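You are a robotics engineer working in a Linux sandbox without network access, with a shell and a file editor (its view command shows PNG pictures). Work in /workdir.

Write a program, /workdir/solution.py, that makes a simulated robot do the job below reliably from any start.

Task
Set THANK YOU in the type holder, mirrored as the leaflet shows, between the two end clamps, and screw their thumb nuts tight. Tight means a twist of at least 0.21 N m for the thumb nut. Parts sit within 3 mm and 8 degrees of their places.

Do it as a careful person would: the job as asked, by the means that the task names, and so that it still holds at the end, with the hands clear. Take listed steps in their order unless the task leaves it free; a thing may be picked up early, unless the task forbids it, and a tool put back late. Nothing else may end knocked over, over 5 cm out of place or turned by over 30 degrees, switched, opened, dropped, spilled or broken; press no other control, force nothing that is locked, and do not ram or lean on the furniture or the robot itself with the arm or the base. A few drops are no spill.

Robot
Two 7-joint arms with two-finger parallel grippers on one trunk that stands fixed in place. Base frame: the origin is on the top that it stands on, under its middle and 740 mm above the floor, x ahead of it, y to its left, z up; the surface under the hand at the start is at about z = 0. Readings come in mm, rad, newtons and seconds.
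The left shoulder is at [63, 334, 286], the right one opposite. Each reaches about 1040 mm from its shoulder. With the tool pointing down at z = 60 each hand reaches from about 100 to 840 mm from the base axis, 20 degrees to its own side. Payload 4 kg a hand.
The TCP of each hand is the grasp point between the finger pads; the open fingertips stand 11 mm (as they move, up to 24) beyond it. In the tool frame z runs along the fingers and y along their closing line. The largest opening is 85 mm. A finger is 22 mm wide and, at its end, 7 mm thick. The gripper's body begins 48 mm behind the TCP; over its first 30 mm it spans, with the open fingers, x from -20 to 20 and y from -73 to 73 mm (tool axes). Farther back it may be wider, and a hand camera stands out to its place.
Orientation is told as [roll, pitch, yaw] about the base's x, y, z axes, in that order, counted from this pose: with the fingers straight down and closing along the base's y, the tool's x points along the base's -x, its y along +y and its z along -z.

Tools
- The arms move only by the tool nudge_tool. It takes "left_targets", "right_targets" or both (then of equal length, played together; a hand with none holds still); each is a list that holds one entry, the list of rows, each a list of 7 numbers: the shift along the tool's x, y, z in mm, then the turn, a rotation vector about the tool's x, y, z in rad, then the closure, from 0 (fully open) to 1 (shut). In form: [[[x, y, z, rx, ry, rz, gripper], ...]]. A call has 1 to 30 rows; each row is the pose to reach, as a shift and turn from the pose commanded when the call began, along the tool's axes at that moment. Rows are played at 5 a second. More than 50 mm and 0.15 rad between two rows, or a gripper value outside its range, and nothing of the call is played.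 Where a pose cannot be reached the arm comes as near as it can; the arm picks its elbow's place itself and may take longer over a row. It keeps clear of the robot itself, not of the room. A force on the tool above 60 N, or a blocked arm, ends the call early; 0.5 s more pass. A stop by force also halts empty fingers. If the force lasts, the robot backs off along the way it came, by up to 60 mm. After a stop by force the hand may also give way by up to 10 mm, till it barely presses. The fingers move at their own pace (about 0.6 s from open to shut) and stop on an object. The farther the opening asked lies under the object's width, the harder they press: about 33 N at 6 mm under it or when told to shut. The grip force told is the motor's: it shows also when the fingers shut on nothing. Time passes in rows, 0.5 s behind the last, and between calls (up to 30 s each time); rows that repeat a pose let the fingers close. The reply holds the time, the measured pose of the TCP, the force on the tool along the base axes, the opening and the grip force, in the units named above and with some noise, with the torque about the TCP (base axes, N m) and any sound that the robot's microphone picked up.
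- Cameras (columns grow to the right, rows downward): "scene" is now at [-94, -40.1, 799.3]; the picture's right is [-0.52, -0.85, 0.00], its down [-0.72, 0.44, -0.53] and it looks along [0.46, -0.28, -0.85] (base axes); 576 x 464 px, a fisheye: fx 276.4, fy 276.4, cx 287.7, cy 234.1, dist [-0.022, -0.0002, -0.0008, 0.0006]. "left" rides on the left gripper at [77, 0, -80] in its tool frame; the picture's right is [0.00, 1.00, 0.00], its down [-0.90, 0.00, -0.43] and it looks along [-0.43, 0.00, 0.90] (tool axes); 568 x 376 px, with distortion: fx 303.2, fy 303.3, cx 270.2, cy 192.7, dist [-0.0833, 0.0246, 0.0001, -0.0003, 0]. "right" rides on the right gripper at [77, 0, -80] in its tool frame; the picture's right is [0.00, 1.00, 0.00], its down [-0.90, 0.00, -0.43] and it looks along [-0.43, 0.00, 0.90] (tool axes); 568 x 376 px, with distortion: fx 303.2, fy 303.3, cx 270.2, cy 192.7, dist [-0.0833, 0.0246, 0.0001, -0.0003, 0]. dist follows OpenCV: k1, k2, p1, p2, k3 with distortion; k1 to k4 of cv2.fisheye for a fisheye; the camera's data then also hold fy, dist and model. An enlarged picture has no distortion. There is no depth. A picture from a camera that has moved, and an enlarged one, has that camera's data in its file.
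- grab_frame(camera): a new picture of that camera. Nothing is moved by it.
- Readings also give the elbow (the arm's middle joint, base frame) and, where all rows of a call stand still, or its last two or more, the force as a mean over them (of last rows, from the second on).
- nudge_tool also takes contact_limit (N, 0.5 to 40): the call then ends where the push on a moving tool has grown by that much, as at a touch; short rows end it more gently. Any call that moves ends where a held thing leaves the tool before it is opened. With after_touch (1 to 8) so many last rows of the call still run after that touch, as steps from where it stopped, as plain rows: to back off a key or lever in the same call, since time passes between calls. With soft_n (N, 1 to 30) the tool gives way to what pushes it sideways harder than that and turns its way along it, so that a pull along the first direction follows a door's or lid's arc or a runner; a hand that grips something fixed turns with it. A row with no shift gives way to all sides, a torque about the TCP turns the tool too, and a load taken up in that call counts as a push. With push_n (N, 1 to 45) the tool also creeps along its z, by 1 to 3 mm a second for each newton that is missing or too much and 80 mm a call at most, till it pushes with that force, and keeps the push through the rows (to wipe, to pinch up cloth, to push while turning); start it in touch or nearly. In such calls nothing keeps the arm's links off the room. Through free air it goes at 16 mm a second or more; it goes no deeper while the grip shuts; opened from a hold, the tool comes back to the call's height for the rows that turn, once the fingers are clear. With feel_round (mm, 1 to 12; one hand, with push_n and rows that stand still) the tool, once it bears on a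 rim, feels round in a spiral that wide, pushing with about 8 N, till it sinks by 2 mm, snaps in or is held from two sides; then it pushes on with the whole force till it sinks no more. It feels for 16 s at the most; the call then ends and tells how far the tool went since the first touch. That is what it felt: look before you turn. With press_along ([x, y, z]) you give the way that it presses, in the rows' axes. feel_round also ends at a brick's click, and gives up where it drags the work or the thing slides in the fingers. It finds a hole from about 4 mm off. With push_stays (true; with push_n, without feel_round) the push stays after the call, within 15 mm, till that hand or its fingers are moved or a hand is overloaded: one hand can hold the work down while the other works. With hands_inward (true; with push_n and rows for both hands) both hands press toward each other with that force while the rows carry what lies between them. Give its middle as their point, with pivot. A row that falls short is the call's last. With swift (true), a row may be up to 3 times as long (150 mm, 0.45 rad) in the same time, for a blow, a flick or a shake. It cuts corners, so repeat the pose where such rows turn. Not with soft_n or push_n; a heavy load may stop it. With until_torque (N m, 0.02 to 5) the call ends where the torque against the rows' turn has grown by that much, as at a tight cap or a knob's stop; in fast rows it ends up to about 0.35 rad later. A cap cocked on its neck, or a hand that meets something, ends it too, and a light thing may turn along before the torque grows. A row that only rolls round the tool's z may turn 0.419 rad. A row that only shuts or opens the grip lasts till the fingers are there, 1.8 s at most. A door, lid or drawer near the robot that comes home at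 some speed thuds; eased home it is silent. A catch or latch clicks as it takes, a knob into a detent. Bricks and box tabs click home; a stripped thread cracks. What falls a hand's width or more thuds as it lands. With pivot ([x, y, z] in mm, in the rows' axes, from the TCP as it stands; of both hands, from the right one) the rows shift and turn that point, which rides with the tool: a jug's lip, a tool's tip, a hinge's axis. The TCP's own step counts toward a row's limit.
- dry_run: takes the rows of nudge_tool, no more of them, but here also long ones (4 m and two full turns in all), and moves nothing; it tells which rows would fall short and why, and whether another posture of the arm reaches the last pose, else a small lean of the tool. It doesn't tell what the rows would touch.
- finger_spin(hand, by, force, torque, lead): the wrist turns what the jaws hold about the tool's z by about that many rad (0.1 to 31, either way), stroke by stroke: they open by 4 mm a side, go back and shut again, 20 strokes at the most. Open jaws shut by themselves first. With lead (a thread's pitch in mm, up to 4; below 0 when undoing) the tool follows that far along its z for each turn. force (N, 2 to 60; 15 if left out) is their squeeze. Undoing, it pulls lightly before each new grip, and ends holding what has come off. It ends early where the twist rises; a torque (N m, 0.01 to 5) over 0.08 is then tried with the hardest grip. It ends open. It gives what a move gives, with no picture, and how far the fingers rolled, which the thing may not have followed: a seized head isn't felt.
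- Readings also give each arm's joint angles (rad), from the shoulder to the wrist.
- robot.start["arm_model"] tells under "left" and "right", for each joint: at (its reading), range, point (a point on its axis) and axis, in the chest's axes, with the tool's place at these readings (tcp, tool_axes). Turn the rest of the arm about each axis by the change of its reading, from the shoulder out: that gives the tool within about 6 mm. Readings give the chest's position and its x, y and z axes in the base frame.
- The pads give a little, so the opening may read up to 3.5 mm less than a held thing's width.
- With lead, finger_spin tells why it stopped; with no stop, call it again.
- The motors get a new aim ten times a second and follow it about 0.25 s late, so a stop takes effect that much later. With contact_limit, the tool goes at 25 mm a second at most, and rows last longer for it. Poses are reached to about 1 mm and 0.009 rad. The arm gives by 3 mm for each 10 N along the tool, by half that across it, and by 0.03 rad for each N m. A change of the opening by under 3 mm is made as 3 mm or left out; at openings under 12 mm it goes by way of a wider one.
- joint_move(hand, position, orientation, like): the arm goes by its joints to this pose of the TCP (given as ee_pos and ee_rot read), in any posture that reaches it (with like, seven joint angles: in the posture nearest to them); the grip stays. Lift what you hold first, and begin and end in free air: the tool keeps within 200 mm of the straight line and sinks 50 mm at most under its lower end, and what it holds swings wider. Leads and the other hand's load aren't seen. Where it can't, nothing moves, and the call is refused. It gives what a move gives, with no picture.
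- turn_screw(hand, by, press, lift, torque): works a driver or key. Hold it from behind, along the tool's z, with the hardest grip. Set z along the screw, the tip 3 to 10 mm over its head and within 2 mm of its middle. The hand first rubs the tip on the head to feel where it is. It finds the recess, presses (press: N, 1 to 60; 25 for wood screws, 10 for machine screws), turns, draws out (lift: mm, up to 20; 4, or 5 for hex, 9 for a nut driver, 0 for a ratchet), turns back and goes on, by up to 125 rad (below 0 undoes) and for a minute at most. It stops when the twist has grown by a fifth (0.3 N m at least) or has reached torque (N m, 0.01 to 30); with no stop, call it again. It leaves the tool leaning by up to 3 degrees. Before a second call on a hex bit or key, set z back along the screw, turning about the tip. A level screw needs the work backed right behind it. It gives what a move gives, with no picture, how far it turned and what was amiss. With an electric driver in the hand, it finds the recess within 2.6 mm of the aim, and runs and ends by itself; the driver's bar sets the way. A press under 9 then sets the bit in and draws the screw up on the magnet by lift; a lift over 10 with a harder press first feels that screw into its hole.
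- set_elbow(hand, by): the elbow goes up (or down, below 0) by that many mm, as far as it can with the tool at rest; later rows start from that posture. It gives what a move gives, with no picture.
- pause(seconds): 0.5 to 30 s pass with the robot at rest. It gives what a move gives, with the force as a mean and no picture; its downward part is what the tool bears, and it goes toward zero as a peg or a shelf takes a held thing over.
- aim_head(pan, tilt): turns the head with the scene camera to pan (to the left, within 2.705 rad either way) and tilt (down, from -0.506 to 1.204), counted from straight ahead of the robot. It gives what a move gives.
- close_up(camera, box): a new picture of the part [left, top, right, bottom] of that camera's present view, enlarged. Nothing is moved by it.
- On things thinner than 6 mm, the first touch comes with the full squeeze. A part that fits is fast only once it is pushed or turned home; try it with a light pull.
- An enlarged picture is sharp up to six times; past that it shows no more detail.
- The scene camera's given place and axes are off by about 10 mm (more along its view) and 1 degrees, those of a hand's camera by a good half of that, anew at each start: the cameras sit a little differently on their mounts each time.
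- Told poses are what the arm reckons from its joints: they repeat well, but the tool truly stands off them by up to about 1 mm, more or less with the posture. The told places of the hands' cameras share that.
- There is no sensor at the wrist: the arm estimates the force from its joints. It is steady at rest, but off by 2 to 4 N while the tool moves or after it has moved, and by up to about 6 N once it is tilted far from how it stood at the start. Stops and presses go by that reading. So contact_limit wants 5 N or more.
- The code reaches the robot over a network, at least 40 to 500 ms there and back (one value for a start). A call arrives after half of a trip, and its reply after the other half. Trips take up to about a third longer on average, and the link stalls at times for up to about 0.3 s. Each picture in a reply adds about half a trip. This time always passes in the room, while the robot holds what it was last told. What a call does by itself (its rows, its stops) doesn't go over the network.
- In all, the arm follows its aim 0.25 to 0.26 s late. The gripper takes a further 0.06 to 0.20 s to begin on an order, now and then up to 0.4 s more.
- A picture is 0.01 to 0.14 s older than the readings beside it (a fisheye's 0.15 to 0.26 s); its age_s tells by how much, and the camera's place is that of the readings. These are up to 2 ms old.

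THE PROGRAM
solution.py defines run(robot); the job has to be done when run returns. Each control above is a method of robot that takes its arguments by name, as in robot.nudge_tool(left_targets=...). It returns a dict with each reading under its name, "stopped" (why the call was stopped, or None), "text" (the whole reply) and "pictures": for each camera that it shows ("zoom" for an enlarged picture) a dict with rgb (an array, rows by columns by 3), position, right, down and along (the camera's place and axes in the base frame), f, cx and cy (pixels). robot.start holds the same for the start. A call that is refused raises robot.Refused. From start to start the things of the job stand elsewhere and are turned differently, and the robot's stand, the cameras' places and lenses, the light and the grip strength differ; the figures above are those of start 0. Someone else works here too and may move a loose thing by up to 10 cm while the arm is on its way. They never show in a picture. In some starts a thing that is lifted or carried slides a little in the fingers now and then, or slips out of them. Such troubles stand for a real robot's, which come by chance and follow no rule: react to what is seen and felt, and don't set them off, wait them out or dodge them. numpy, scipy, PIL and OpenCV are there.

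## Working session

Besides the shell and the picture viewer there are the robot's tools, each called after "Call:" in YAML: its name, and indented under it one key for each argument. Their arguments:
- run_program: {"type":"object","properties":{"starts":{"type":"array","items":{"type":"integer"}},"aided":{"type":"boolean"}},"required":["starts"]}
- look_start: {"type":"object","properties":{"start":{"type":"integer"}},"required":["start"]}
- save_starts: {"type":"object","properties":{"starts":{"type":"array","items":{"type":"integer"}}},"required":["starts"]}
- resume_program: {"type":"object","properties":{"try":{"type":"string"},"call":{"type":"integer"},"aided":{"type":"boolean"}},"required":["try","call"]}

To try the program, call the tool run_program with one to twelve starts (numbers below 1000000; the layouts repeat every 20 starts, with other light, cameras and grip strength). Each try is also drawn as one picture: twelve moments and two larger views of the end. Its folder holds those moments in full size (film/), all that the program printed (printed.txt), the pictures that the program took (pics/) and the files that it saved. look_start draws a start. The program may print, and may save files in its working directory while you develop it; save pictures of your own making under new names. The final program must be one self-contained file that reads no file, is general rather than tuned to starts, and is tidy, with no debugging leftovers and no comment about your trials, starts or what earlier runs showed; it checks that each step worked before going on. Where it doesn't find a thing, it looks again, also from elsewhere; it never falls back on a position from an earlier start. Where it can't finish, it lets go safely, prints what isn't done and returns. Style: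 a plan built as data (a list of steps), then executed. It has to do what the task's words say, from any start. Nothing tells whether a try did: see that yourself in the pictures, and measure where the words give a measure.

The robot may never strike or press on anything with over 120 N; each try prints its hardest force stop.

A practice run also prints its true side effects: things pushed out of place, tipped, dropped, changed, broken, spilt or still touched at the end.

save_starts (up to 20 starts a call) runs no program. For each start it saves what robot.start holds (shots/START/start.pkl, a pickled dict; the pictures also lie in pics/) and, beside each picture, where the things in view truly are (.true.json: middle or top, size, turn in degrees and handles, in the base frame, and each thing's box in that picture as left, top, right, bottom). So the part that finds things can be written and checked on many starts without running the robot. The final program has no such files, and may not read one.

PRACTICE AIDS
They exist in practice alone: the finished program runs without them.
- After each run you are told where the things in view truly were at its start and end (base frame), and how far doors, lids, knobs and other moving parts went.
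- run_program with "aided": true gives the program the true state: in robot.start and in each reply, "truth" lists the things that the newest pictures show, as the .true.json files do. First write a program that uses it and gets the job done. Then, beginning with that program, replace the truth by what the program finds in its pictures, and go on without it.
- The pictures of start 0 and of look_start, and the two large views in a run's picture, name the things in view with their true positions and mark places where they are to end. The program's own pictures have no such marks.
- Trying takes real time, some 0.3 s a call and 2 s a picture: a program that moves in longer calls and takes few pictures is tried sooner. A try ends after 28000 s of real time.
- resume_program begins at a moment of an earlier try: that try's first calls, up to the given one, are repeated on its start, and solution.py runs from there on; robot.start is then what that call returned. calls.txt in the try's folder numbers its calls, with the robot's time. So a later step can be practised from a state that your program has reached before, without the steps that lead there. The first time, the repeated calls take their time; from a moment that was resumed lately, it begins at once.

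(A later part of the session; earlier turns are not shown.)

View /workdir/tmp/m.png

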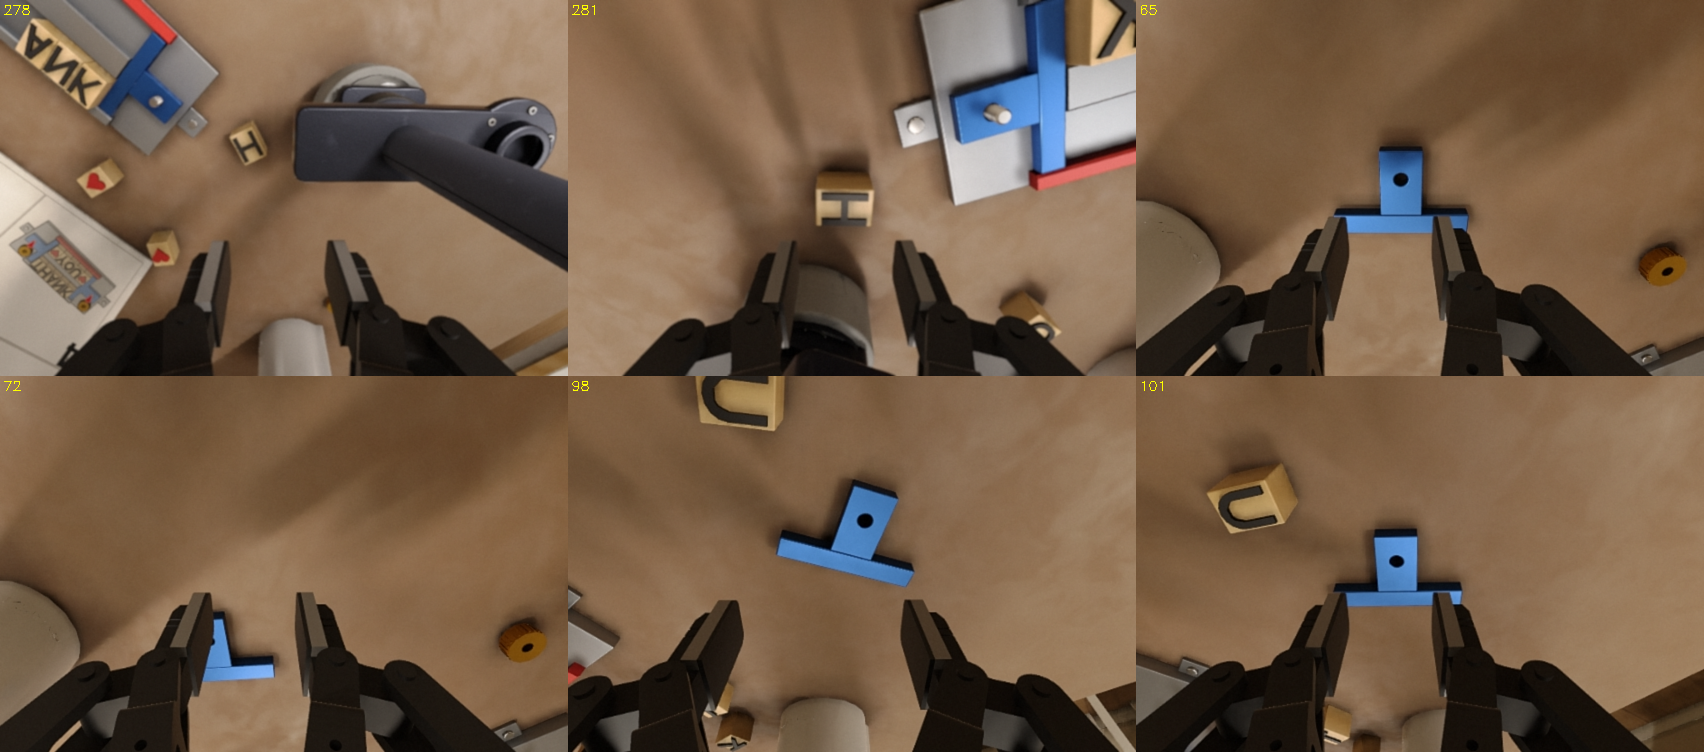

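```bash
cd /workdir && wc -l src/*.py && cat src/a_head.py && cat src/b_vision.py
```

```text
  238 src/a_head.py
  268 src/b_vision.py
  242 src/c_arm.py
  255 src/d_room.py
  410 src/e_job.py
   68 src/z_debug.py
 1481 total
"""Sets THANK YOU in the type holder, between the end clamps, and screws the thumb nuts tight.

Lengths are in mm and angles in rad.  A frame is a 4 x 4 matrix; a pose is (x, y, z, yaw, pitch).
The holder's frame has x to the right as seen from the red rail, and y from the red rail to the
grey one.  A part's frame lies in its underside: under the middle of a block, with y toward the
top of its letter, and under the hole of a nut or clamp, with x from a clamp's bar to its tab.
The hand's frame lies in the TCP, with z toward the wrist, y along the closing line and the camera
on the side of -x.
"""
import itertools
from contextlib import suppress
from dataclasses import dataclass
from functools import cache

import cv2
import numpy as np
from numpy import pi
from numpy.linalg import inv, norm
from scipy.ndimage import gaussian_filter1d
from scipy.optimize import least_squares
from scipy.spatial.transform import Rotation

# ---------------------------------------------------------------------------------- the job

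PLATE_TOP, RAIL_TOP, STUD_TOP = 12.0, 22.0, 34.5
STUD_X, ROW_Y = 100.0, 28.4
COLUMNS = [-48.7 + 24.2 * k for k in range(5)]
THREAD_LEAD, TORQUE = 1.25, 0.35


@dataclass(frozen=True)
class Step:
    action: str
    kind: str
    place: tuple  # x, y, z and yaw in the holder's frame

    def __str__(self):
        return f"{self.action} the {self.kind} at x {self.place[0]:.0f}, y {self.place[1]:.0f}"


PLAN = [
    Step("hang", "clamp", (-STUD_X, 0, PLATE_TOP, pi)),
    Step("hang", "clamp", (STUD_X, 0, PLATE_TOP, 0)),
    *[Step("set", kind, (x, y, PLATE_TOP, 0))
      for y, row in ((ROW_Y, ("K", "N", "A", "H", "T")), (-ROW_Y, ("heart", "U", "O", "Y", "heart")))
      for x, kind in zip(COLUMNS, row)],
    Step("screw", "nut", (-STUD_X, 0, RAIL_TOP, 0)),
    Step("screw", "nut", (STUD_X, 0, RAIL_TOP, 0)),
]


class Setback(Exception):
    """A step did not work, and may be tried again."""


# ---------------------------------------------------------------------------------- geometry

def frame(x=0.0, y=0.0, z=0.0, yaw=0.0, pitch=0.0):
    """The frame of a pose, or the frames of arrays of them."""
    c, s, cp, sp = np.cos(yaw), np.sin(yaw), np.cos(pitch), np.sin(pitch)
    cells = np.broadcast_arrays(c * cp, -s, c * sp, x, s * cp, c, s * sp, y, -sp, 0, cp, z, 0, 0, 0, 1)
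    return np.stack(cells, -1).reshape(cells[0].shape + (4, 4)).astype(float)


def rigid(shift, rotation):
    result = np.eye(4)
    result[:3, :3], result[:3, 3] = rotation, shift
    return result


def twist(vector):
    """The frame of a shift and a rotation vector."""
    return rigid(vector[:3], cv2.Rodrigues(np.asarray(vector[3:6], float))[0])


def untwist(matrix):
    return np.r_[matrix[:3, 3], Rotation.from_matrix(matrix[:3, :3]).as_rotvec()]


def pose_of(matrix):
    yaw = np.arctan2(-matrix[0, 1], matrix[1, 1])
    return np.r_[matrix[:3, 3], yaw, np.arctan2(-matrix[2, 0], matrix[2, 2])]


def apply(matrix, points):
    return np.asarray(points, float) @ matrix[:3, :3].T + matrix[:3, 3]


def wrap(angle, period=2 * pi):
    return (angle + period / 2) % period - period / 2


def grid(xs, ys, z=0.0):
    x, y = np.meshgrid(xs, ys)
    return np.stack([x, y, np.full(x.shape, z)], -1)


def apart(a, b):
    """The distance between two frames as seen from above."""
    return norm(a[:2, 3] - b[:2, 3])


@dataclass
class Solid:
    """A box with rounded edges; with two sizes of zero, a rod."""
    place: np.ndarray
    half: tuple
    radius: float = 0.0

    def distance(self, points):
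        beyond = np.abs((points - self.place[:3, 3]) @ self.place[:3, :3]) - self.half
        return norm(np.maximum(beyond, 0), axis=-1) + np.minimum(beyond.max(-1), 0) - self.radius


def rod(start, end, radius):
    start, end = np.asarray(start, float), np.asarray(end, float)
    dx, dy, dz = end - start
    place = frame(*(start + end) / 2, np.arctan2(dy, dx), np.arctan2(np.hypot(dx, dy), dz))
    return Solid(place, (0, 0, norm(end - start) / 2), radius)


def clearance(balls, solids):
    """The least gap between balls (x, y, z, radius) and solids."""
    return min(((s.distance(balls[..., :3]) - balls[..., 3]).min() for s in solids), default=np.inf)


# ---------------------------------------------------------------------------------- the parts

# Colour weights that are higher inside an outline than outside; ANY takes any change of colour.
INK, BLUE, RED, GREY, ANY = (0, -1, 0), (-1, 0, 1), (1, -1, 0), (-0.5, 0, 1), (0, 0, 0)


def arc(x, y, radius, start, end, count=7):
    angles = np.radians(np.linspace(start, end, count))
    return list(zip(x + radius * np.cos(angles), y + radius * np.sin(angles)))


def both_sides(right_half):
    return right_half + [(-x, y) for x, y in reversed(right_half)]


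def edge_points(lines, top, foot, colour, spacing=1.0):
    """Rows of x, y, outward normal, top height, foot height and colour weights along polylines.

    The inside lies to the left of a line.  Where the face under an edge is turned to the camera,
    the outline is seen at the foot; with a foot of nan such an edge is left out.
    """
    rows = []
    for line in lines:
        for a, b in itertools.pairwise(np.array(line, float)):
            length = norm(b - a)
            if length > 0.3:
                along, count = (b - a) / length, max(1, round(length / spacing) - 1)
                for offset in (np.arange(count) - (count - 1) / 2) * length / (count + 1):
                    rows.append([*((a + b) / 2 + offset * along), along[1], -along[0], top, foot, *colour])
    return np.array(rows)


def closed(polygons):
    return [polygon + polygon[:1] for polygon in polygons]


@dataclass
class Shape:
    family: str
    polygons: list  # the figure that is seen from above
    height: float
    edges: np.ndarray
    boxes: list  # x of the middle, half length and half width of what it fills
    holds: list  # x and yaw of the hand, width between the fingers, and whether it can be put in so
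    tip_height: float  # of the fingertips over its underside
    symmetry: int = 1


def block(*polygons, family="letter", symmetry=1):
    feet = edge_points([[(11.35, -15), (11.35, 15)], [(-11.35, 15), (-11.35, -15)]], np.nan, 0, ANY, 2)
    edges = np.vstack([edge_points(closed(polygons), 28.6, 26.3, INK), feet])
    holds = [(0, 0, 32, True), (0, pi, 32, True), (0, pi / 2, 24, False), (0, -pi / 2, 24, False)]
    return Shape(family, polygons, 28.6, edges, [(0, 12, 16)], holds, 13.5, symmetry)


def stadium(radius):
    return both_sides(arc(0, -3, radius, -90, 0) + arc(0, 3, radius, 0, 90))


CLAMP = [[(-39, -44), (-25, -44), (-25, -13), (18, -13), (18, 13), (-25, 13), (-25, 44), (-39, 44)]]
NUT = [arc(0, 0, 14.3, 0, 360, 37)]
SHAPES = {
    "T": block(both_sides([(2, -13), (2, 9), (10, 9), (10, 13)])),
    "H": block(both_sides([(6, -2), (6, -13), (10, -13), (10, 13), (6, 13), (6, 2)]), symmetry=2),
    "A": block(both_sides([(4.1, -7), (5.8, -13), (10, -13), (2.65, 13)]),
               [(0, 7.1), (2.9, -3), (-2.9, -3)]),
    "N": block([(-10, -13), (-5.2, -13), (6, 5.4), (6, -13), (10, -13), (10, 13), (5.2, 13),
                (-6, -5.4), (-6, 13), (-10, 13)], symmetry=2),
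    "K": block([(-10, -13), (-5.15, -13), (2.85, -0.65), (6, -3.9), (6, -13), (10, -13), (10, 13),
                (6, 13), (6, 2.3), (-4.35, 13), (-10, 13), (-0.25, 2.65)]),
    "Y": block(both_sides([(2, -13), (2, -1.3), (10, 13), (5.4, 13), (0, 3.2)])),
    "O": block(stadium(10), stadium(6)[::-1], symmetry=2),
    "U": block(both_sides(arc(0, -3, 10, -90, 0) + [(10, 13), (6, 13)] + arc(0, -3, 6, 0, -90))),
    "heart": block(both_sides([(0, -10.3)] + arc(4.8, 3.9, 5.25, -40, 156, 11)), family="heart"),
    "clamp": Shape("clamp", CLAMP, 10.0,
                   np.vstack([edge_points(closed(CLAMP), 9.8, np.nan, BLUE, 2),
                              edge_points([arc(0, 0, 4.6, 360, 0, 25)], 10, 10, ANY)]),
                   [(-32, 7, 44), (-3.5, 21.5, 13)],
                   [(0, 0, 26, True), (0, pi, 26, True), (-10.5, pi / 2, 57, False), (-10.5, -pi / 2, 57, False)],
                   2.5),
    "nut": Shape("nut", NUT, 14.0, edge_points(NUT + [arc(0, 0, 4.3, 360, 0, 37)], 14, 14, ANY, 3),
                 [(0, 13, 13)], [(0, k * pi / 4, 28.5, True) for k in range(8)], 3.5, 40),
}

PLATE_CORNERS = [[(s * x, s * y) for x, y in corner] for s in (1, -1) for corner in (
    [(84, -55.4), (124, -55.4), (124, -16)], [(124, 16), (124, 55.4), (84, 55.4)])]
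HOLDER_EDGES = np.vstack([
    edge_points(PLATE_CORNERS, 11.6, np.nan, GREY, 3),
    edge_points([[(-77, -55.1), (77, -55.1)], [(77, -44.75), (-77, -44.75)]], 20.5, np.nan, RED, 3),
    edge_points([[(77.8, -53.4), (77.8, -46.2)], [(-77.8, -46.2), (-77.8, -53.4)]], RAIL_TOP, np.nan, RED),
])


@dataclass(eq=False)
class Part:
    kind: str
    place: np.ndarray
    seen_from: float = 0.0  # the distance of the camera that saw it

    @property
    def shape(self):
        return SHAPES[self.kind]

    @property
    def top(self):
        return apply(self.place, (0, 0, self.shape.height))

    def solids(self):
        half = self.shape.height / 2
        return [Solid(self.place @ frame(x, 0, half), (a, b, half)) for x, a, b in self.shape.boxes]


# ---------------------------------------------------------------------------------- seeing

class View:
    """A picture with its camera; the mount takes the told frame of the camera to the true one."""

    def __init__(self, picture, mount):
        axes = np.array([picture[name] for name in ("right", "down", "along")], float).T
        self.told = rigid(picture["position"], Rotation.from_matrix(axes).as_matrix())
        self.camera = self.told @ mount
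        self.picture = picture
        self.rgb = np.asarray(picture["rgb"], np.float32)

    @property
    def eye(self):
        return self.camera[:3, 3]

    def pixels(self, points):
        lens, local = self.picture, apply(inv(self.camera), points)
        across = np.maximum(norm(local[..., :2], axis=-1), 1e-9)
        angle = np.arctan2(across, local[..., 2])
        if lens.get("model") == "fisheye":
            radius = angle * np.polyval([*lens["dist"][3::-1], 1], angle ** 2)
        else:
            radius = np.tan(np.minimum(angle, 1.2))
            if "dist" in lens:
                radius = radius * np.polyval([*lens["dist"][1::-1], 1], radius ** 2)
        focal = np.array([lens["f"], lens.get("fy", lens["f"])])
        return local[..., :2] * (radius / across)[..., None] * focal + [lens["cx"], lens["cy"]]

    def colours(self, points):
        """The colours at a 2-D array of points; nan outside the picture."""
        pixels = self.pixels(points).astype(np.float32)
        return cv2.remap(self.rgb, pixels, None, cv2.INTER_LINEAR, borderValue=(np.nan,) * 3)

    def footprint(self, base):
        """The least and greatest x and y, in the frame base, of the table that is in the picture."""
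        points = grid(np.arange(-700, 701, 20), np.arange(-400, 401, 20), 15)
        inside = points[np.isfinite(self.colours(apply(base, points))[..., 0])][:, :2]
        return (inside.min(0) - 20, inside.max(0) + 20) if len(inside) else (np.zeros(2), np.zeros(2))


def seen_height(view, edges, place):
    """The height at which each edge point shows in the outline: its foot where it faces the camera."""
    facing = ((apply(inv(place), view.eye)[:2] - edges[:, :2]) * edges[:, 2:4]).sum(1) > 0
    return np.where(facing, edges[:, 5], edges[:, 4])


def trace(view, edges, place, reach):
    """Looks across each edge point for its step in colour.

    Returns rows of x, y, normal and height of the point, and the ray to the step in the camera's frame.
    """
    xy, normal, weights, height = edges[:, :2], edges[:, 2:4], edges[:, 6:], seen_height(view, edges, place)
    points, across = np.c_[xy, np.nan_to_num(height)], np.c_[normal, np.zeros(len(xy))]
    offsets = np.linspace(-1.3, 1.3, 41) * reach
    spacing = offsets[1] - offsets[0]
    pixel = norm(view.eye - place[:3, 3]) / view.picture["f"]
    blur = max(spacing, 0.6 * pixel)
    profiles = view.colours(apply(place, points[:, None] + offsets[:, None] * across[:, None]))
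    slopes = -gaussian_filter1d(profiles, blur / spacing, axis=1, order=1, mode="nearest") * blur / spacing
    steps = np.where(weights.any(1, keepdims=True), (slopes * weights[:, None]).sum(-1), norm(slopes, axis=-1))
    steps = np.nan_to_num(steps)
    peaks = (steps[:, 1:-1] > steps[:, :-2]) & (steps[:, 1:-1] >= steps[:, 2:])
    best = 1 + (peaks * steps[:, 1:-1] * np.exp(-(offsets[1:-1] / reach) ** 2)).argmax(1)
    before, peak, after = (steps[np.arange(len(best)), best + k] for k in (-1, 0, 1))
    found = (peak > 2) & (peak > before) & (peak >= after) & np.isfinite(height)
    shift = offsets[best] + spacing * (after - before) / np.maximum(2 * (2 * peak - before - after), 1e-6)
    rays = apply(inv(view.camera) @ place, points + shift[:, None] * across)
    return np.c_[xy, normal, height, rays][found]


def misfit(traced, camera, place):
    """How far outside its edge each traced ray meets the thing."""
    local = inv(place) @ camera
    eye, rays = local[:3, 3], traced[:, 5:] @ local[:3, :3].T
    hits = eye[:2] + rays[:, :2] * ((traced[:, 4] - eye[2]) / rays[:, 2])[:, None]
    return ((hits - traced[:, :2]) * traced[:, 2:4]).sum(1)


def solve(misfits, start, spread, noise):
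    """Robust least squares for values that lie about spread from zero, and a swelling of the outline."""
    spread = np.r_[spread, 0.3]

    def residuals(scaled):
        values = scaled * spread
        errors = (misfits(values[:-1]) - values[-1]) / noise
        return np.r_[np.sign(errors) * np.sqrt(np.log1p(errors ** 2)), scaled]

    return least_squares(residuals, np.r_[start, 0] / spread, method="lm", max_nfev=400).x[:-1] * spread[:-1]


def fit(view, edges, guess, spread, reaches, turn=0.0):
    """Lays the edges on the picture.  Returns their frame, the share that agrees, and the traced rows.

    The spread tells how far the guess may be off, along and about its axes turned by turn.
    """
    centre = frame(z=np.nanmean(edges[:, 4]), yaw=turn)
    pixel = norm(view.eye - guess[:3, 3]) / view.picture["f"]

    def place(values):
        return guess @ centre @ twist(values) @ inv(centre)

    values = np.zeros(6)
    for reach in reaches:
        traced = trace(view, edges, place(values), reach)
        values = solve(lambda v: misfit(traced, view.camera, place(v)), values, spread, reach / 4)
    agree = np.abs(misfit(traced, view.camera, place(values))) < max(0.5, 0.8 * pixel)
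    return place(values), agree.sum() / np.isfinite(seen_height(view, edges, place(values))).sum(), traced


def log_ratio(rgb, above, below):
    return np.log((rgb[..., above] + 8) / (rgb[..., below] + 8))


def brassiness(rgb):
    """Brass is a deep yellow, unless it mirrors a lamp."""
    return np.minimum(log_ratio(rgb, 1, 2) + np.clip((rgb[..., 0] - 215) / 30, 0, 1.3), 1.4)


# For each family: its mark in a picture, the least contrast and likeness, the template's cell and half size.
FAMILIES = {
    "letter": (lambda rgb: -np.log(rgb[..., 1] + 20), 0.25, 0.8, 1.5, 13),
    "heart": (lambda rgb: log_ratio(rgb, 0, 1), 0.3, 0.85, 1.5, 13),
    "clamp": (lambda rgb: np.minimum(log_ratio(rgb, 2, 0), 0.5), 0.3, 0.65, 3.0, 21),
    "nut": (brassiness, 0.4, 0.65, 1.5, 13),
}


@cache
def templates(family):
    """The kinds and yaws of a family's templates, with their figures and the cells that count."""
    cell, half = FAMILIES[family][3:]
    size, fine = 2 * half + 1, 8

    def draw(polygons, yaw):
        canvas = np.zeros((size * fine, size * fine), np.float32)
        turned = [np.array(p) @ frame(yaw=yaw)[:2, :2].T * fine / cell + (size * fine - 1) / 2 for p in polygons]
        cv2.fillPoly(canvas, [np.round(p).astype(np.int32) for p in turned], 1)
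        return cv2.GaussianBlur(cv2.resize(canvas, (size, size), interpolation=cv2.INTER_AREA), (0, 0), 0.6)

    labels, figures, supports = [], [], []
    for kind, shape in SHAPES.items():
        if shape.family == family:
            for yaw in np.arange(0, 2 * pi / shape.symmetry - 0.01, pi / 20):
                figure = draw(shape.polygons, yaw)
                if family in ("letter", "heart"):
                    support = draw([both_sides([(11.5, -15.5), (11.5, 15.5)])], yaw) > 0.5
                else:
                    support = cv2.dilate(figure, cv2.getStructuringElement(cv2.MORPH_ELLIPSE, (7, 7))) > 0.5
                    support &= draw([arc(0, 0, 6, 0, 360, 13)], 0) < 0.5
                labels.append((kind, yaw))
                figures.append(figure.ravel())
                supports.append(support.ravel() / support.sum())
    return labels, np.array(figures, np.float32).T, np.array(supports, np.float32).T


def match(view, base, family):
    """The parts of a family that stand on the plane of the frame base, as (likeness, part), best first."""
    mark, least_contrast, least_likeness, cell, half = FAMILIES[family]
    labels, figures, supports = templates(family)
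    height, size = SHAPES[labels[0][0]].height, 2 * half + 1
    low, high = view.footprint(base)
    if (high - low).min() < cell * size:
        return []
    points = grid(np.arange(low[0], high[0], cell / 2), np.arange(low[1], high[1], cell / 2), height)
    marks = mark(cv2.GaussianBlur(view.colours(apply(base, points)), (0, 0), 1))[::2, ::2]
    seen = np.isfinite(marks)
    marks = np.where(seen, marks - np.median(marks[seen]), 0).astype(np.float32)
    disc = cv2.getStructuringElement(cv2.MORPH_ELLIPSE, (half | 1, half | 1))
    standing_out = cv2.blur(marks - cv2.erode(marks, np.ones((size, size))), (half, half))
    likely = (standing_out > least_contrast / 2) & cv2.erode(seen.astype(np.uint8), disc).astype(bool)
    if family == "letter":
        likely &= cv2.dilate(marks, disc) - cv2.erode(marks, disc) > least_contrast
    windows = np.lib.stride_tricks.sliding_window_view(np.pad(marks, half), (size, size))
    centred = figures - (figures * supports).sum(0)
    variance = (centred ** 2 * supports).sum(0)
    hits, cells = [], np.argwhere(likely)
    for chunk in np.array_split(cells, len(cells) // 4000 + 1):
        patches = windows[chunk[:, 0], chunk[:, 1]].reshape(len(chunk), size * size)
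        contrast = patches @ (centred * supports) / variance
        scatter = np.maximum(patches ** 2 @ supports - (patches @ supports) ** 2, 1e-6)
        likeness = contrast * np.sqrt(variance / scatter) * (contrast > least_contrast)
        hits += [(row.max(), row.argmax(), *points[2 * i, 2 * j, :2])
                 for row, (i, j) in zip(likeness, chunk) if row.max() > least_likeness]
    found = []
    for likeness, index, x, y in sorted(hits, reverse=True):
        if all(np.hypot(x - u, y - v) > cell * half for _, _, u, v in found):
            found.append((likeness, index, x, y))
    return [(likeness, Part(labels[index][0], base @ frame(x, y, 0, labels[index][1])))
            for likeness, index, x, y in found]


def find_holder(view):
    """The holder's frame, roughly: a red rail of the right length with the grey plate beside it."""
    points = grid(np.arange(-100, 800, 2.0), np.arange(-700, 700, 2.0), RAIL_TOP - 3)
    red = np.nan_to_num(log_ratio(view.colours(points), 0, 1)) > 0.7
    count, labels = cv2.connectedComponents(red.astype(np.uint8))
    for label in range(1, count):
        spots = points[labels == label][:, :2]
        if len(spots) > 100:
            variances, axes = np.linalg.eigh(np.cov(spots.T))
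            width, length = np.sqrt(12 * variances)
            if width < 30 and 125 < length < 185:
                for sign in (1, -1):
                    holder = frame(*spots.mean(0), 0, np.arctan2(*(sign * axes[::-1, 1]))) @ frame(y=50)
                    plate = view.colours(apply(holder, grid(np.arange(-70, 71, 5), np.arange(-30, 41, 5), 15)))
                    if np.median(np.abs(log_ratio(plate, 0, 2))) < 0.25:
                        return holder
    return None


def best_outline(view, base, mark, outside, inside, xs, ys, yaws):
    """The frame in which mark is highest at the points inside against the points outside."""
    shifts = grid(xs, ys).reshape(-1, 1, 3)
    scores = []
    for yaw in yaws:
        inner, outer = (mark(view.colours(apply(base, shifts + apply(frame(yaw=yaw), points))))
                        for points in (inside, outside))
        scores.append(np.nan_to_num(inner - outer).mean(1))
    turn, shift = np.unravel_index(np.argmax(scores), np.shape(scores))
    return base @ frame(*shifts[shift, 0], yaws[turn]), np.max(scores)


def table_likeness(view, holder):
    """A function that is near 1 for the colours of the table round the holder, and near 0 for others."""
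    around = view.colours(apply(holder, grid(np.arange(-300, 301, 5), np.arange(-200, 81, 5))))
    table = np.nanmedian(log_ratio(around, 0, 2))
    return lambda rgb: np.exp(-((log_ratio(rgb, 0, 2) - table) / (0.35 * table)) ** 2)


def find_leaflet(view, holder):
    """The frame at the middle of the foot of the leaflet's front sheet, and how well it stands out."""
    table = table_likeness(view, holder)

    def border(inset):
        up = np.arange(10, 100, 6.0)
        sides = [np.c_[np.full(len(up), s * (210 - inset)), up / 2, up * 0.87] for s in (1, -1)]
        return np.vstack([grid(np.arange(-200, 201, 10), [inset / 2], inset * 0.87)[0], *sides])

    return best_outline(view, holder, lambda rgb: 1 - table(rgb), border(-7), border(7),
                        np.arange(-260, 261, 5), np.arange(70, 300, 4), np.radians(np.arange(-12, 13, 1.5)))


def find_wall(view, holder):
    """A frame on the table's far edge, with y toward the wall, and how well that edge stands out."""
    xs = np.arange(-650, 651, 10)
    return best_outline(view, holder, table_likeness(view, holder), grid(xs, [10])[0], grid(xs, [-10])[0],
                        [0], np.arange(280, 600, 4), np.radians(np.arange(-6, 7)))


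# How far a camera may be off its told frame, and the holder off a first estimate.
HAND_MOUNT, SCENE_MOUNT = [8, 8, 8, 0.015, 0.015, 0.015], [10, 10, 15, 0.02, 0.02, 0.02]
FREE_ON_TABLE = [30, 30, 0.05, 0.001, 0.001, 0.05]


def calibrate(views, traces, holder, mount_spread, holder_spread):
    """The camera's mount and the holder's frame that agree best with the holder's traced edges."""
    def misfits(values):
        mount, place = twist(values[:6]), holder @ twist(values[6:])
        return np.concatenate([misfit(traced, view.told @ mount, place) / norm(view.eye - holder[:3, 3]) * 200
                               for view, traced in zip(views, traces)])

    values = np.zeros(12)
    for noise in (10, 2, 0.4):
        values = solve(misfits, values, np.r_[mount_spread, holder_spread], noise)
    return twist(values[:6]), holder @ twist(values[6:]), np.median(np.abs(misfits(values)))
```

```bash
cd /workdir && cat src/c_arm.py && cat src/z_debug.py && cat build.sh brief.sh
```

```text
# ---------------------------------------------------------------------------------- the arms

TOOL_AXES = np.diag([-1.0, 1, -1, 1])
FULL_OPENING, WRIST, LINK, CAMERA = 85, 309.0, 48.0, (-77, 0, 80)
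ROWS, STRIDE, TURN = 20, 45.0, 0.14
CARRY, HIGH = 92.0, 330.0  # heights of the TCP that clear the parts, and the leaflet
POST = [rod((0, 0, -40), (0, 0, 10), 42), rod((0, 0, 0), (0, 0, 70), 34), Solid(frame(-19, 0, 103), (91, 25, 9)),
        rod((-5, 0, 100), (-150, 0, 760), 22)]


def tip_depth(opening):
    """How far the fingertips stand beyond the TCP."""
    return 24 - 13 * (opening / FULL_OPENING) ** 3


@cache
def hand_balls(opening):
    """Balls (x, y, z, radius) that fill the hand, in its frame."""
    tip, half = -tip_depth(opening), opening / 2
    side = [(x, half + 3.5, tip + 3.5, 3.5) for x in (-7.5, 0, 7.5)]
    side += [(x, half + 6, tip + z, 6) for x in (-5, 5) for z in (13, 24)]
    side += [(0, half + 12, tip + 42, 15), (0, 53, 63, 20), (0, 22, 63, 20), (-50, 22, 160, 28)]
    middle = [(0, 0, z, 46) for z in (115, 165, 215, 265)] + [(32, 0, 110, 30), (-50, 0, 110, 28), (-85, 0, 95, 26)]
    return np.array(side + [(x, -y, z, radius) for x, y, z, radius in side] + middle, float)


def place_balls(poses, balls):
    """The balls of a hand at each of the poses."""
    frames = frame(*np.reshape(poses, (-1, 5)).T)
    centres = balls[:, :3] @ frames[:, :3, :3].transpose(0, 2, 1) + frames[:, None, :3, 3]
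    return np.concatenate([centres, np.broadcast_to(balls[:, 3:], centres.shape[:2] + (1,))], -1)


def subdivide(poses, stride):
    """Poses along the straight lines through the given ones, without the first."""
    path = []
    for a, b in itertools.pairwise(poses):
        count = int(max(norm((b - a)[:3]) / stride, norm((b - a)[3:]) / TURN)) + 1
        path += [a + (b - a) * k / count for k in range(1, count + 1)]


def travel(*poses):
    """The time that the way through the poses takes."""
    return sum(np.hypot(norm((b - a)[:3]) / 225, norm((b - a)[3:]) / 0.7) for a, b in itertools.pairwise(poses))


def above(pose, height=CARRY):
    """The pose drawn back along the fingers till the TCP is at that height."""
    return pose_like(frame(*pose) @ frame(z=(height - pose[2]) / np.cos(pose[4])), pose)


def pose_like(matrix, near):
    """The pose of a frame, with the count of turns in its yaw as in another pose."""
    pose = pose_of(matrix)
    pose[3] = near[3] + wrap(pose[3] - near[3])
    return pose


class Arm:
    def __init__(self, robot, name):
        self.robot, self.name = robot, name
        start = robot.start
        model, chest = start["arm_model"][name], rigid(start["chest position"], np.array(start["chest axes"]).T)
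        self.points, self.axes = apply(chest, model["point"]), np.array(model["axis"]) @ chest[:3, :3].T
        self.zero, self.limits = np.array(model["at"]), np.array(model["range"])
        self.limits[1, 0] = 0  # the upper arm is not to lean back
        self.home = chest @ rigid(model["tcp"], np.array(model["tool_axes"]).T) @ TOOL_AXES
        self.senses = np.sign([self.axes[0, 2], self.axes[6] @ self.home[:3, 2]])
        self.shoulder = np.r_[self.points[0, :2], self.points[1, 2]]
        self.column = rod((*self.shoulder[:2], 0), self.shoulder, 50)
        self.mount, self.holder = np.eye(4), None
        self.opening = FULL_OPENING
        self.read(start)

    # Its geometry

    def polar(self, pose):
        """The wrist's bearing and radius from the shoulder, the TCP's height, the roll and the pitch.

        The roll is about how far the last joint stands from its middle.
        """
        x, y = pose[:2] + WRIST * np.sin(pose[4]) * np.array([np.cos(pose[3]), np.sin(pose[3])]) - self.shoulder[:2]
        return np.array([np.arctan2(y, x), np.hypot(x, y), pose[2], pose[3] - np.arctan2(y, x) - pi, pose[4]])

    def poses(self, polars):
        bearing, radius, z, roll, pitch = np.transpose(polars)
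        yaw, lean = bearing + pi + roll, WRIST * np.sin(pitch)
        return np.stack([self.shoulder[0] + radius * np.cos(bearing) - lean * np.cos(yaw),
                         self.shoulder[1] + radius * np.sin(bearing) - lean * np.sin(yaw), z, yaw, pitch], -1)

    def arcs(self, polars):
        """Poses a row apart on the arcs through polar poses, without the first."""
        path = []
        for a, b in itertools.pairwise(polars):
            steps = np.diff(self.poses(np.linspace(a, b, 9)), axis=0) * 8
            count = int(max(norm(steps[:, :3], axis=1).max() / STRIDE, norm(steps[:, 3:], axis=1).max() / TURN)) + 1
            path.append(self.poses(np.linspace(a, b, count + 1)[1:]))
        return np.vstack(path)

    def unwound(self, matrix, roll=0.0):
        """The pose of a frame, with the count of turns that leaves the roll near the given one."""
        return pose_like(matrix, (0, 0, 0, self.polar(pose_of(matrix))[0] + pi + roll))

    def strain(self, pose):
        """0 well inside the arm's range, and 1 at its end."""
        _, radius, z, roll, pitch = self.polar(pose)
        span = np.hypot(radius, z + WRIST * np.cos(pitch) - self.shoulder[2])
        return max(0, (310 - span) / 45, (span - 680) / 40, (abs(roll) - 2.6) / 0.38)

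    def forward(self, joints):
        """The hand's frame, and a point and the axis of each joint."""
        moved, points, axes = np.eye(4), [], []
        for point, axis, angle in zip(self.points, self.axes, joints - self.zero):
            points.append(apply(moved, point))
            axes.append(moved[:3, :3] @ axis)
            turn = cv2.Rodrigues(axis * angle)[0]
            moved = moved @ rigid(point - turn @ point, turn)
        return moved @ self.home, np.array(points), np.array(axes)

    def toward(self, joints, target, elbow_free=False):
        """The joints after their least move toward a frame, and balls that fill the links."""
        hand, points, axes = self.forward(joints)
        error = np.r_[(target - hand)[:3, 3] / 1000, cv2.Rodrigues(target[:3, :3] @ hand[:3, :3].T)[0].ravel()]
        jacobian = np.r_[np.cross(axes, hand[:3, 3] - points).T / 1000, axes.T] * [1, 1, elbow_free, 1, 1, 1, 1]
        change = jacobian.T @ np.linalg.solve(jacobian @ jacobian.T + 1e-5 * np.eye(6), error)
        centres = np.r_[np.linspace(points[1], points[3], 7)[1:], np.linspace(points[3], points[5], 6)[1:]]
        return joints + change / max(1, 2 * norm(change)), np.c_[centres, np.full(len(centres), LINK)]

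    def posture(self, pose):
        """The joints for a pose with the elbow at its highest."""
        bearing, _, _, roll, _ = self.polar(pose)
        joints = np.array([self.senses[0] * bearing, 0.6, 0, 1.7, 0, 0.85, self.senses[1] * roll])
        for _ in range(8):
            joints, _ = self.toward(joints, frame(*pose))
        return joints

    def swivel(self, joints):
        """How far the elbow is turned from its highest place, round the line from shoulder to wrist."""
        shoulder, elbow, wrist = self.forward(joints)[1][[1, 3, 5]]
        normal = np.cross(elbow - shoulder, wrist - shoulder)
        return np.arcsin(min(1, abs(normal[2]) / norm(normal) * norm(wrist - shoulder) / norm((wrist - shoulder)[:2])))

    def spare(self, joints):
        return np.minimum(joints - self.limits[:, 0], self.limits[:, 1] - joints)

    def follow(self, joints, path, elbow_free=False):
        """For each pose of a path, the joints, and balls that fill the links."""
        postures, links = [], []
        for target in frame(*path.T):
            for _ in range(2):
                joints, balls = self.toward(joints, target, elbow_free)
            postures.append(joints)
            links.append(balls)
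        return np.array(postures), np.array(links)

    def solids(self, pose=None):
        """What the arm fills now, or would fill at a pose."""
        hand, points, _ = self.forward(self.joints if pose is None else self.posture(pose))
        return [rod(points[1], points[3], LINK), rod(points[3], points[5], LINK),
                *(Solid(hand @ frame(*ball[:3]), (0, 0, 0), ball[3]) for ball in hand_balls(round(self.width)))]

    # Its controls

    def read(self, reply, aim=None):
        """Takes in a reply.  Rows count from the commanded frame, which is kept track of as aim."""
        self.joints = np.array(reply[f"{self.name}_joint angles"])
        self.width = reply[f"{self.name}_width"]
        self.hand = rigid(reply[f"{self.name}_ee_pos"],
                          Rotation.from_euler("xyz", reply[f"{self.name}_ee_rot"]).as_matrix())
        error = np.full(6, np.inf) if aim is None else untwist(inv(aim) @ self.hand)
        if norm(error[:3]) > 3 or norm(error[3:]) > 0.03:
            self.aim, self.sureness = self.hand, 1
        else:
            self.sureness = min(self.sureness + 1, 6)
            self.aim = aim @ twist(error / self.sureness)
        self.pose = self.unwound(self.aim, self.senses[1] * self.joints[6])

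    def rows(self, poses):
        origin = inv(self.aim @ TOOL_AXES)
        return [[*map(float, untwist(origin @ frame(*pose) @ TOOL_AXES)), float(1 - self.opening / FULL_OPENING)]
                for pose in poses]

    def nudge(self, rows, aim=None, **options):
        """Plays the rows.  Returns why they were not played to their end, or None."""
        reply = self.robot.nudge_tool(**{f"{self.name}_targets": [rows]}, **options)
        hindrance = reply["stopped"] or ("out of reach" if "out of reach" in reply["text"] else None)
        self.read(reply, None if hindrance else aim)
        return hindrance

    def stay(self, count=1, **options):
        return self.nudge([[0, 0, 0, 0, 0, 0, float(1 - self.opening / FULL_OPENING)]] * count,
                          None if options else self.aim, **options)

    def play(self, path, **options):
        return self.nudge(self.rows(path), frame(*path[-1]), **options)

    def move(self, *poses, stride=STRIDE, **options):
        """Goes through the poses on straight lines.  Returns why it ended early, or None."""
        path = subdivide([self.pose, *poses], stride)
        for stretch in np.array_split(path, (len(path) - 1) // ROWS + 1):
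            hindrance = self.play(stretch, **options)
            if hindrance:
                return hindrance
        return None

    def go(self, *poses):
        hindrance = self.move(*poses)
        if hindrance:
            raise Setback(f"the {self.name} arm did not get through: {hindrance}")

    def feel(self, *poses):
        """Goes slowly.  Returns whether it got there without being stopped by a touch."""
        return not self.move(*poses, stride=4, contact_limit=14)

    def set_opening(self, opening):
        self.opening = opening
        self.stay()

    def would_pass(self, path):
        reply = self.robot.dry_run(**{f"{self.name}_targets": [self.rows(path)]})
        return "fall short" not in reply["text"]

    def raise_elbow(self):
        self.read(self.robot.set_elbow(hand=self.name, by=300), self.aim)

    def unfold(self, pose):
        """Goes by its joints into the plain posture for an upright pose."""
        self.read(self.robot.joint_move(hand=self.name, position=pose[:3].tolist(),
                                        orientation=[0, 0, float(wrap(pose[3]))], like=self.posture(pose).tolist()))

    def spin(self):
        """Turns what is between the fingers down its thread.  Returns whether it came tight."""
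        reply = self.robot.finger_spin(hand=self.name, by=31, lead=THREAD_LEAD, torque=TORQUE)
        self.read(reply)
        self.opening = min(self.width, FULL_OPENING)
        return "torque asked" in (reply["stopped"] or "")

    def look(self):
        return View(self.robot.grab_frame(camera=self.name)["pictures"][self.name], self.mount)




# ================================================================ debug wrapper (not part of the final file)
import time as _time, pickle as _pickle, traceback as _tb
np.set_printoptions(suppress=True, linewidth=220, precision=2)
_T0 = _time.time(); _run = run; _S = {'n': 0, 't': 0, 'pics': []}
def _log(*a): print(f"[{_S['n']} t{_S['t']:.0f} r{_time.time()-_T0:.0f}]", *a, flush=True)
_LIMIT = 1000; _NOSPIN = True
class _Abort(BaseException): pass
class _Spy:
    def __init__(s, r): s._r = r; s.start = r.start; s.Refused = r.Refused
    def __getattr__(s, name):
        f = getattr(s._r, name)
        def g(**k):
            if _S['t'] > _LIMIT or _S.get('stop'): raise _Abort()
            t = _time.time(); r = f(**k); _S['n'] += 1; _S['t'] = r.get('t', _S['t']); dt = round(_time.time() - t, 1)
            h = k.get('hand') or ('left' if 'left_targets' in k else 'right')
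            if name in ('grab_frame', 'close_up'):
                _S['pics'].append((_S['n'], list(r['pictures'].values())[0]))
            elif name == 'dry_run':
                if 'fall short' in r['text']: _log('dry', r['text'])
            elif f'{h}_ee_pos' in r:
                rows = k.get(f'{h}_targets', [[]])[0]
                extra = [l for l in r['text'].split('\n') if not l.startswith(('t:', 'left_', 'right_', 'chest', 'head pan', 'left joints allow', 'right joints allow'))]
                _log(name[:5], h[0], len(rows), {a: b for a, b in k.items() if a not in ('hand', 'like', 'position', 'orientation') and 'targets' not in a} or '', r[f'{h}_ee_pos'], r[f'{h}_ee_rot'], 'F', r[f'{h}_force'], 'w', r[f'{h}_width'], 'q', np.array(r[f'{h}_joint angles']), dt, extra or '')
            return r
        return g
def _wrap(owner, name, show):
    f = getattr(owner, name) if not isinstance(owner, dict) else owner[name]
    def g(*a, **k):
        t = _time.process_time(); r = f(*a, **k)
        try:
            m = show(r, *a, **k)
            if m is not None: _log(name, m, f'cpu {_time.process_time()-t:.1f}')
        except Exception: _tb.print_exc()
        return r
    if isinstance(owner, dict): owner[name] = g
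    else: setattr(owner, name, g)
def _p(m): return pose_of(m)[:4]
_wrap(globals(), 'fit', lambda r, view, edges, guess, spread, *a: f"share {r[1]:.2f} n {len(r[2])} d {untwist(inv(guess) @ r[0])*[1,1,1,57.3,57.3,57.3]} at {_p(r[0])}")
_wrap(globals(), 'calibrate', lambda r, *a: f"mount {untwist(r[0])*[1,1,1,57.3,57.3,57.3]} holder {_p(r[1])*[1,1,1,57.3]} err {r[2]:.2f}")
_wrap(globals(), 'find_leaflet', lambda r, v, h: f"{_p(inv(h) @ r[0])} {r[1]:.2f}")
_wrap(globals(), 'find_wall', lambda r, v, h: f"{_p(inv(h) @ r[0])} {r[1]:.2f}")
_seen = set()
def _notice(r, room, view, base, screens=None):
    new = [p for p in room.loose if id(p) not in _seen]; _seen.update(map(id, new)); _keep.extend(new)
    return ' '.join(f"{p.kind}{np.round(_p(p.place)[[0,1,3]]*[1,1,57.3]).astype(int).tolist()}" for p in new) + ' | ' + ' '.join(sorted(p.kind for p in room.loose)) + f' unseen {room.unseen.sum()}'
_keep = []
_wrap(Room, 'notice', _notice)
_wrap(Room, 'plan', lambda r, room, step: f"{step}: " + (f"{r[0].arm.name} {'final' if r[2] else 'RELOC'} pick {r[0].pose(r[0].part.place)} put {r[0].pose(r[1])}" if r else 'NONE'))
_wrap(Job, 'lower', lambda r, job, goal, *o: f"{o} -> {r:.1f}" + (f" part {untwist(inv(goal) @ job.hold.arm.hand @ inv(job.hold.grip))*[1,1,1,57.3,57.3,57.3]}"))
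_search = Job.search
def _search2(job, kind):
    _log('SEARCH', kind); _S['searches'] = _S.get('searches', 0) + 1
    if _S['searches'] > 8: raise _Abort()
    try: return _search(job, kind)
    except Setback: _S['stop'] = True; raise
Job.search = _search2
if _NOSPIN:
    _verify = Job.verify
    Arm.spin = lambda arm: True
    Job.verify = lambda job, arm, step, goal: _verify(job, arm, step, goal @ frame(z=7.5 * (step.kind == 'nut')))
def run(robot):
    try: _run(_Spy(robot))
    except _Abort: _log('ABORTED')
    except Exception: _tb.print_exc()
    finally:
        _pickle.dump(_S['pics'], open('pics.pkl', 'wb')); _log('end')
#!/bin/sh
cd /workdir
cat src/[a-e]_*.py > solution.py
cp solution.py sol.py
if [ "$1" = dbg ]; then cat src/z_debug.py >> solution.py; fi
#!/bin/sh
# brief.sh RUNDIR : setbacks etc.
f=$1/log.txt; [ -f $f ] || f=$1/printed.txt
grep -E "Setback|SEARCH|RELOC|dry |stopped|NONE|Traceback|Error|ABORT|joint|feel_round|Not done|Nothing|left out" $f | grep -v "torque asked" | cut -c1-${2:-170} | uniq
```

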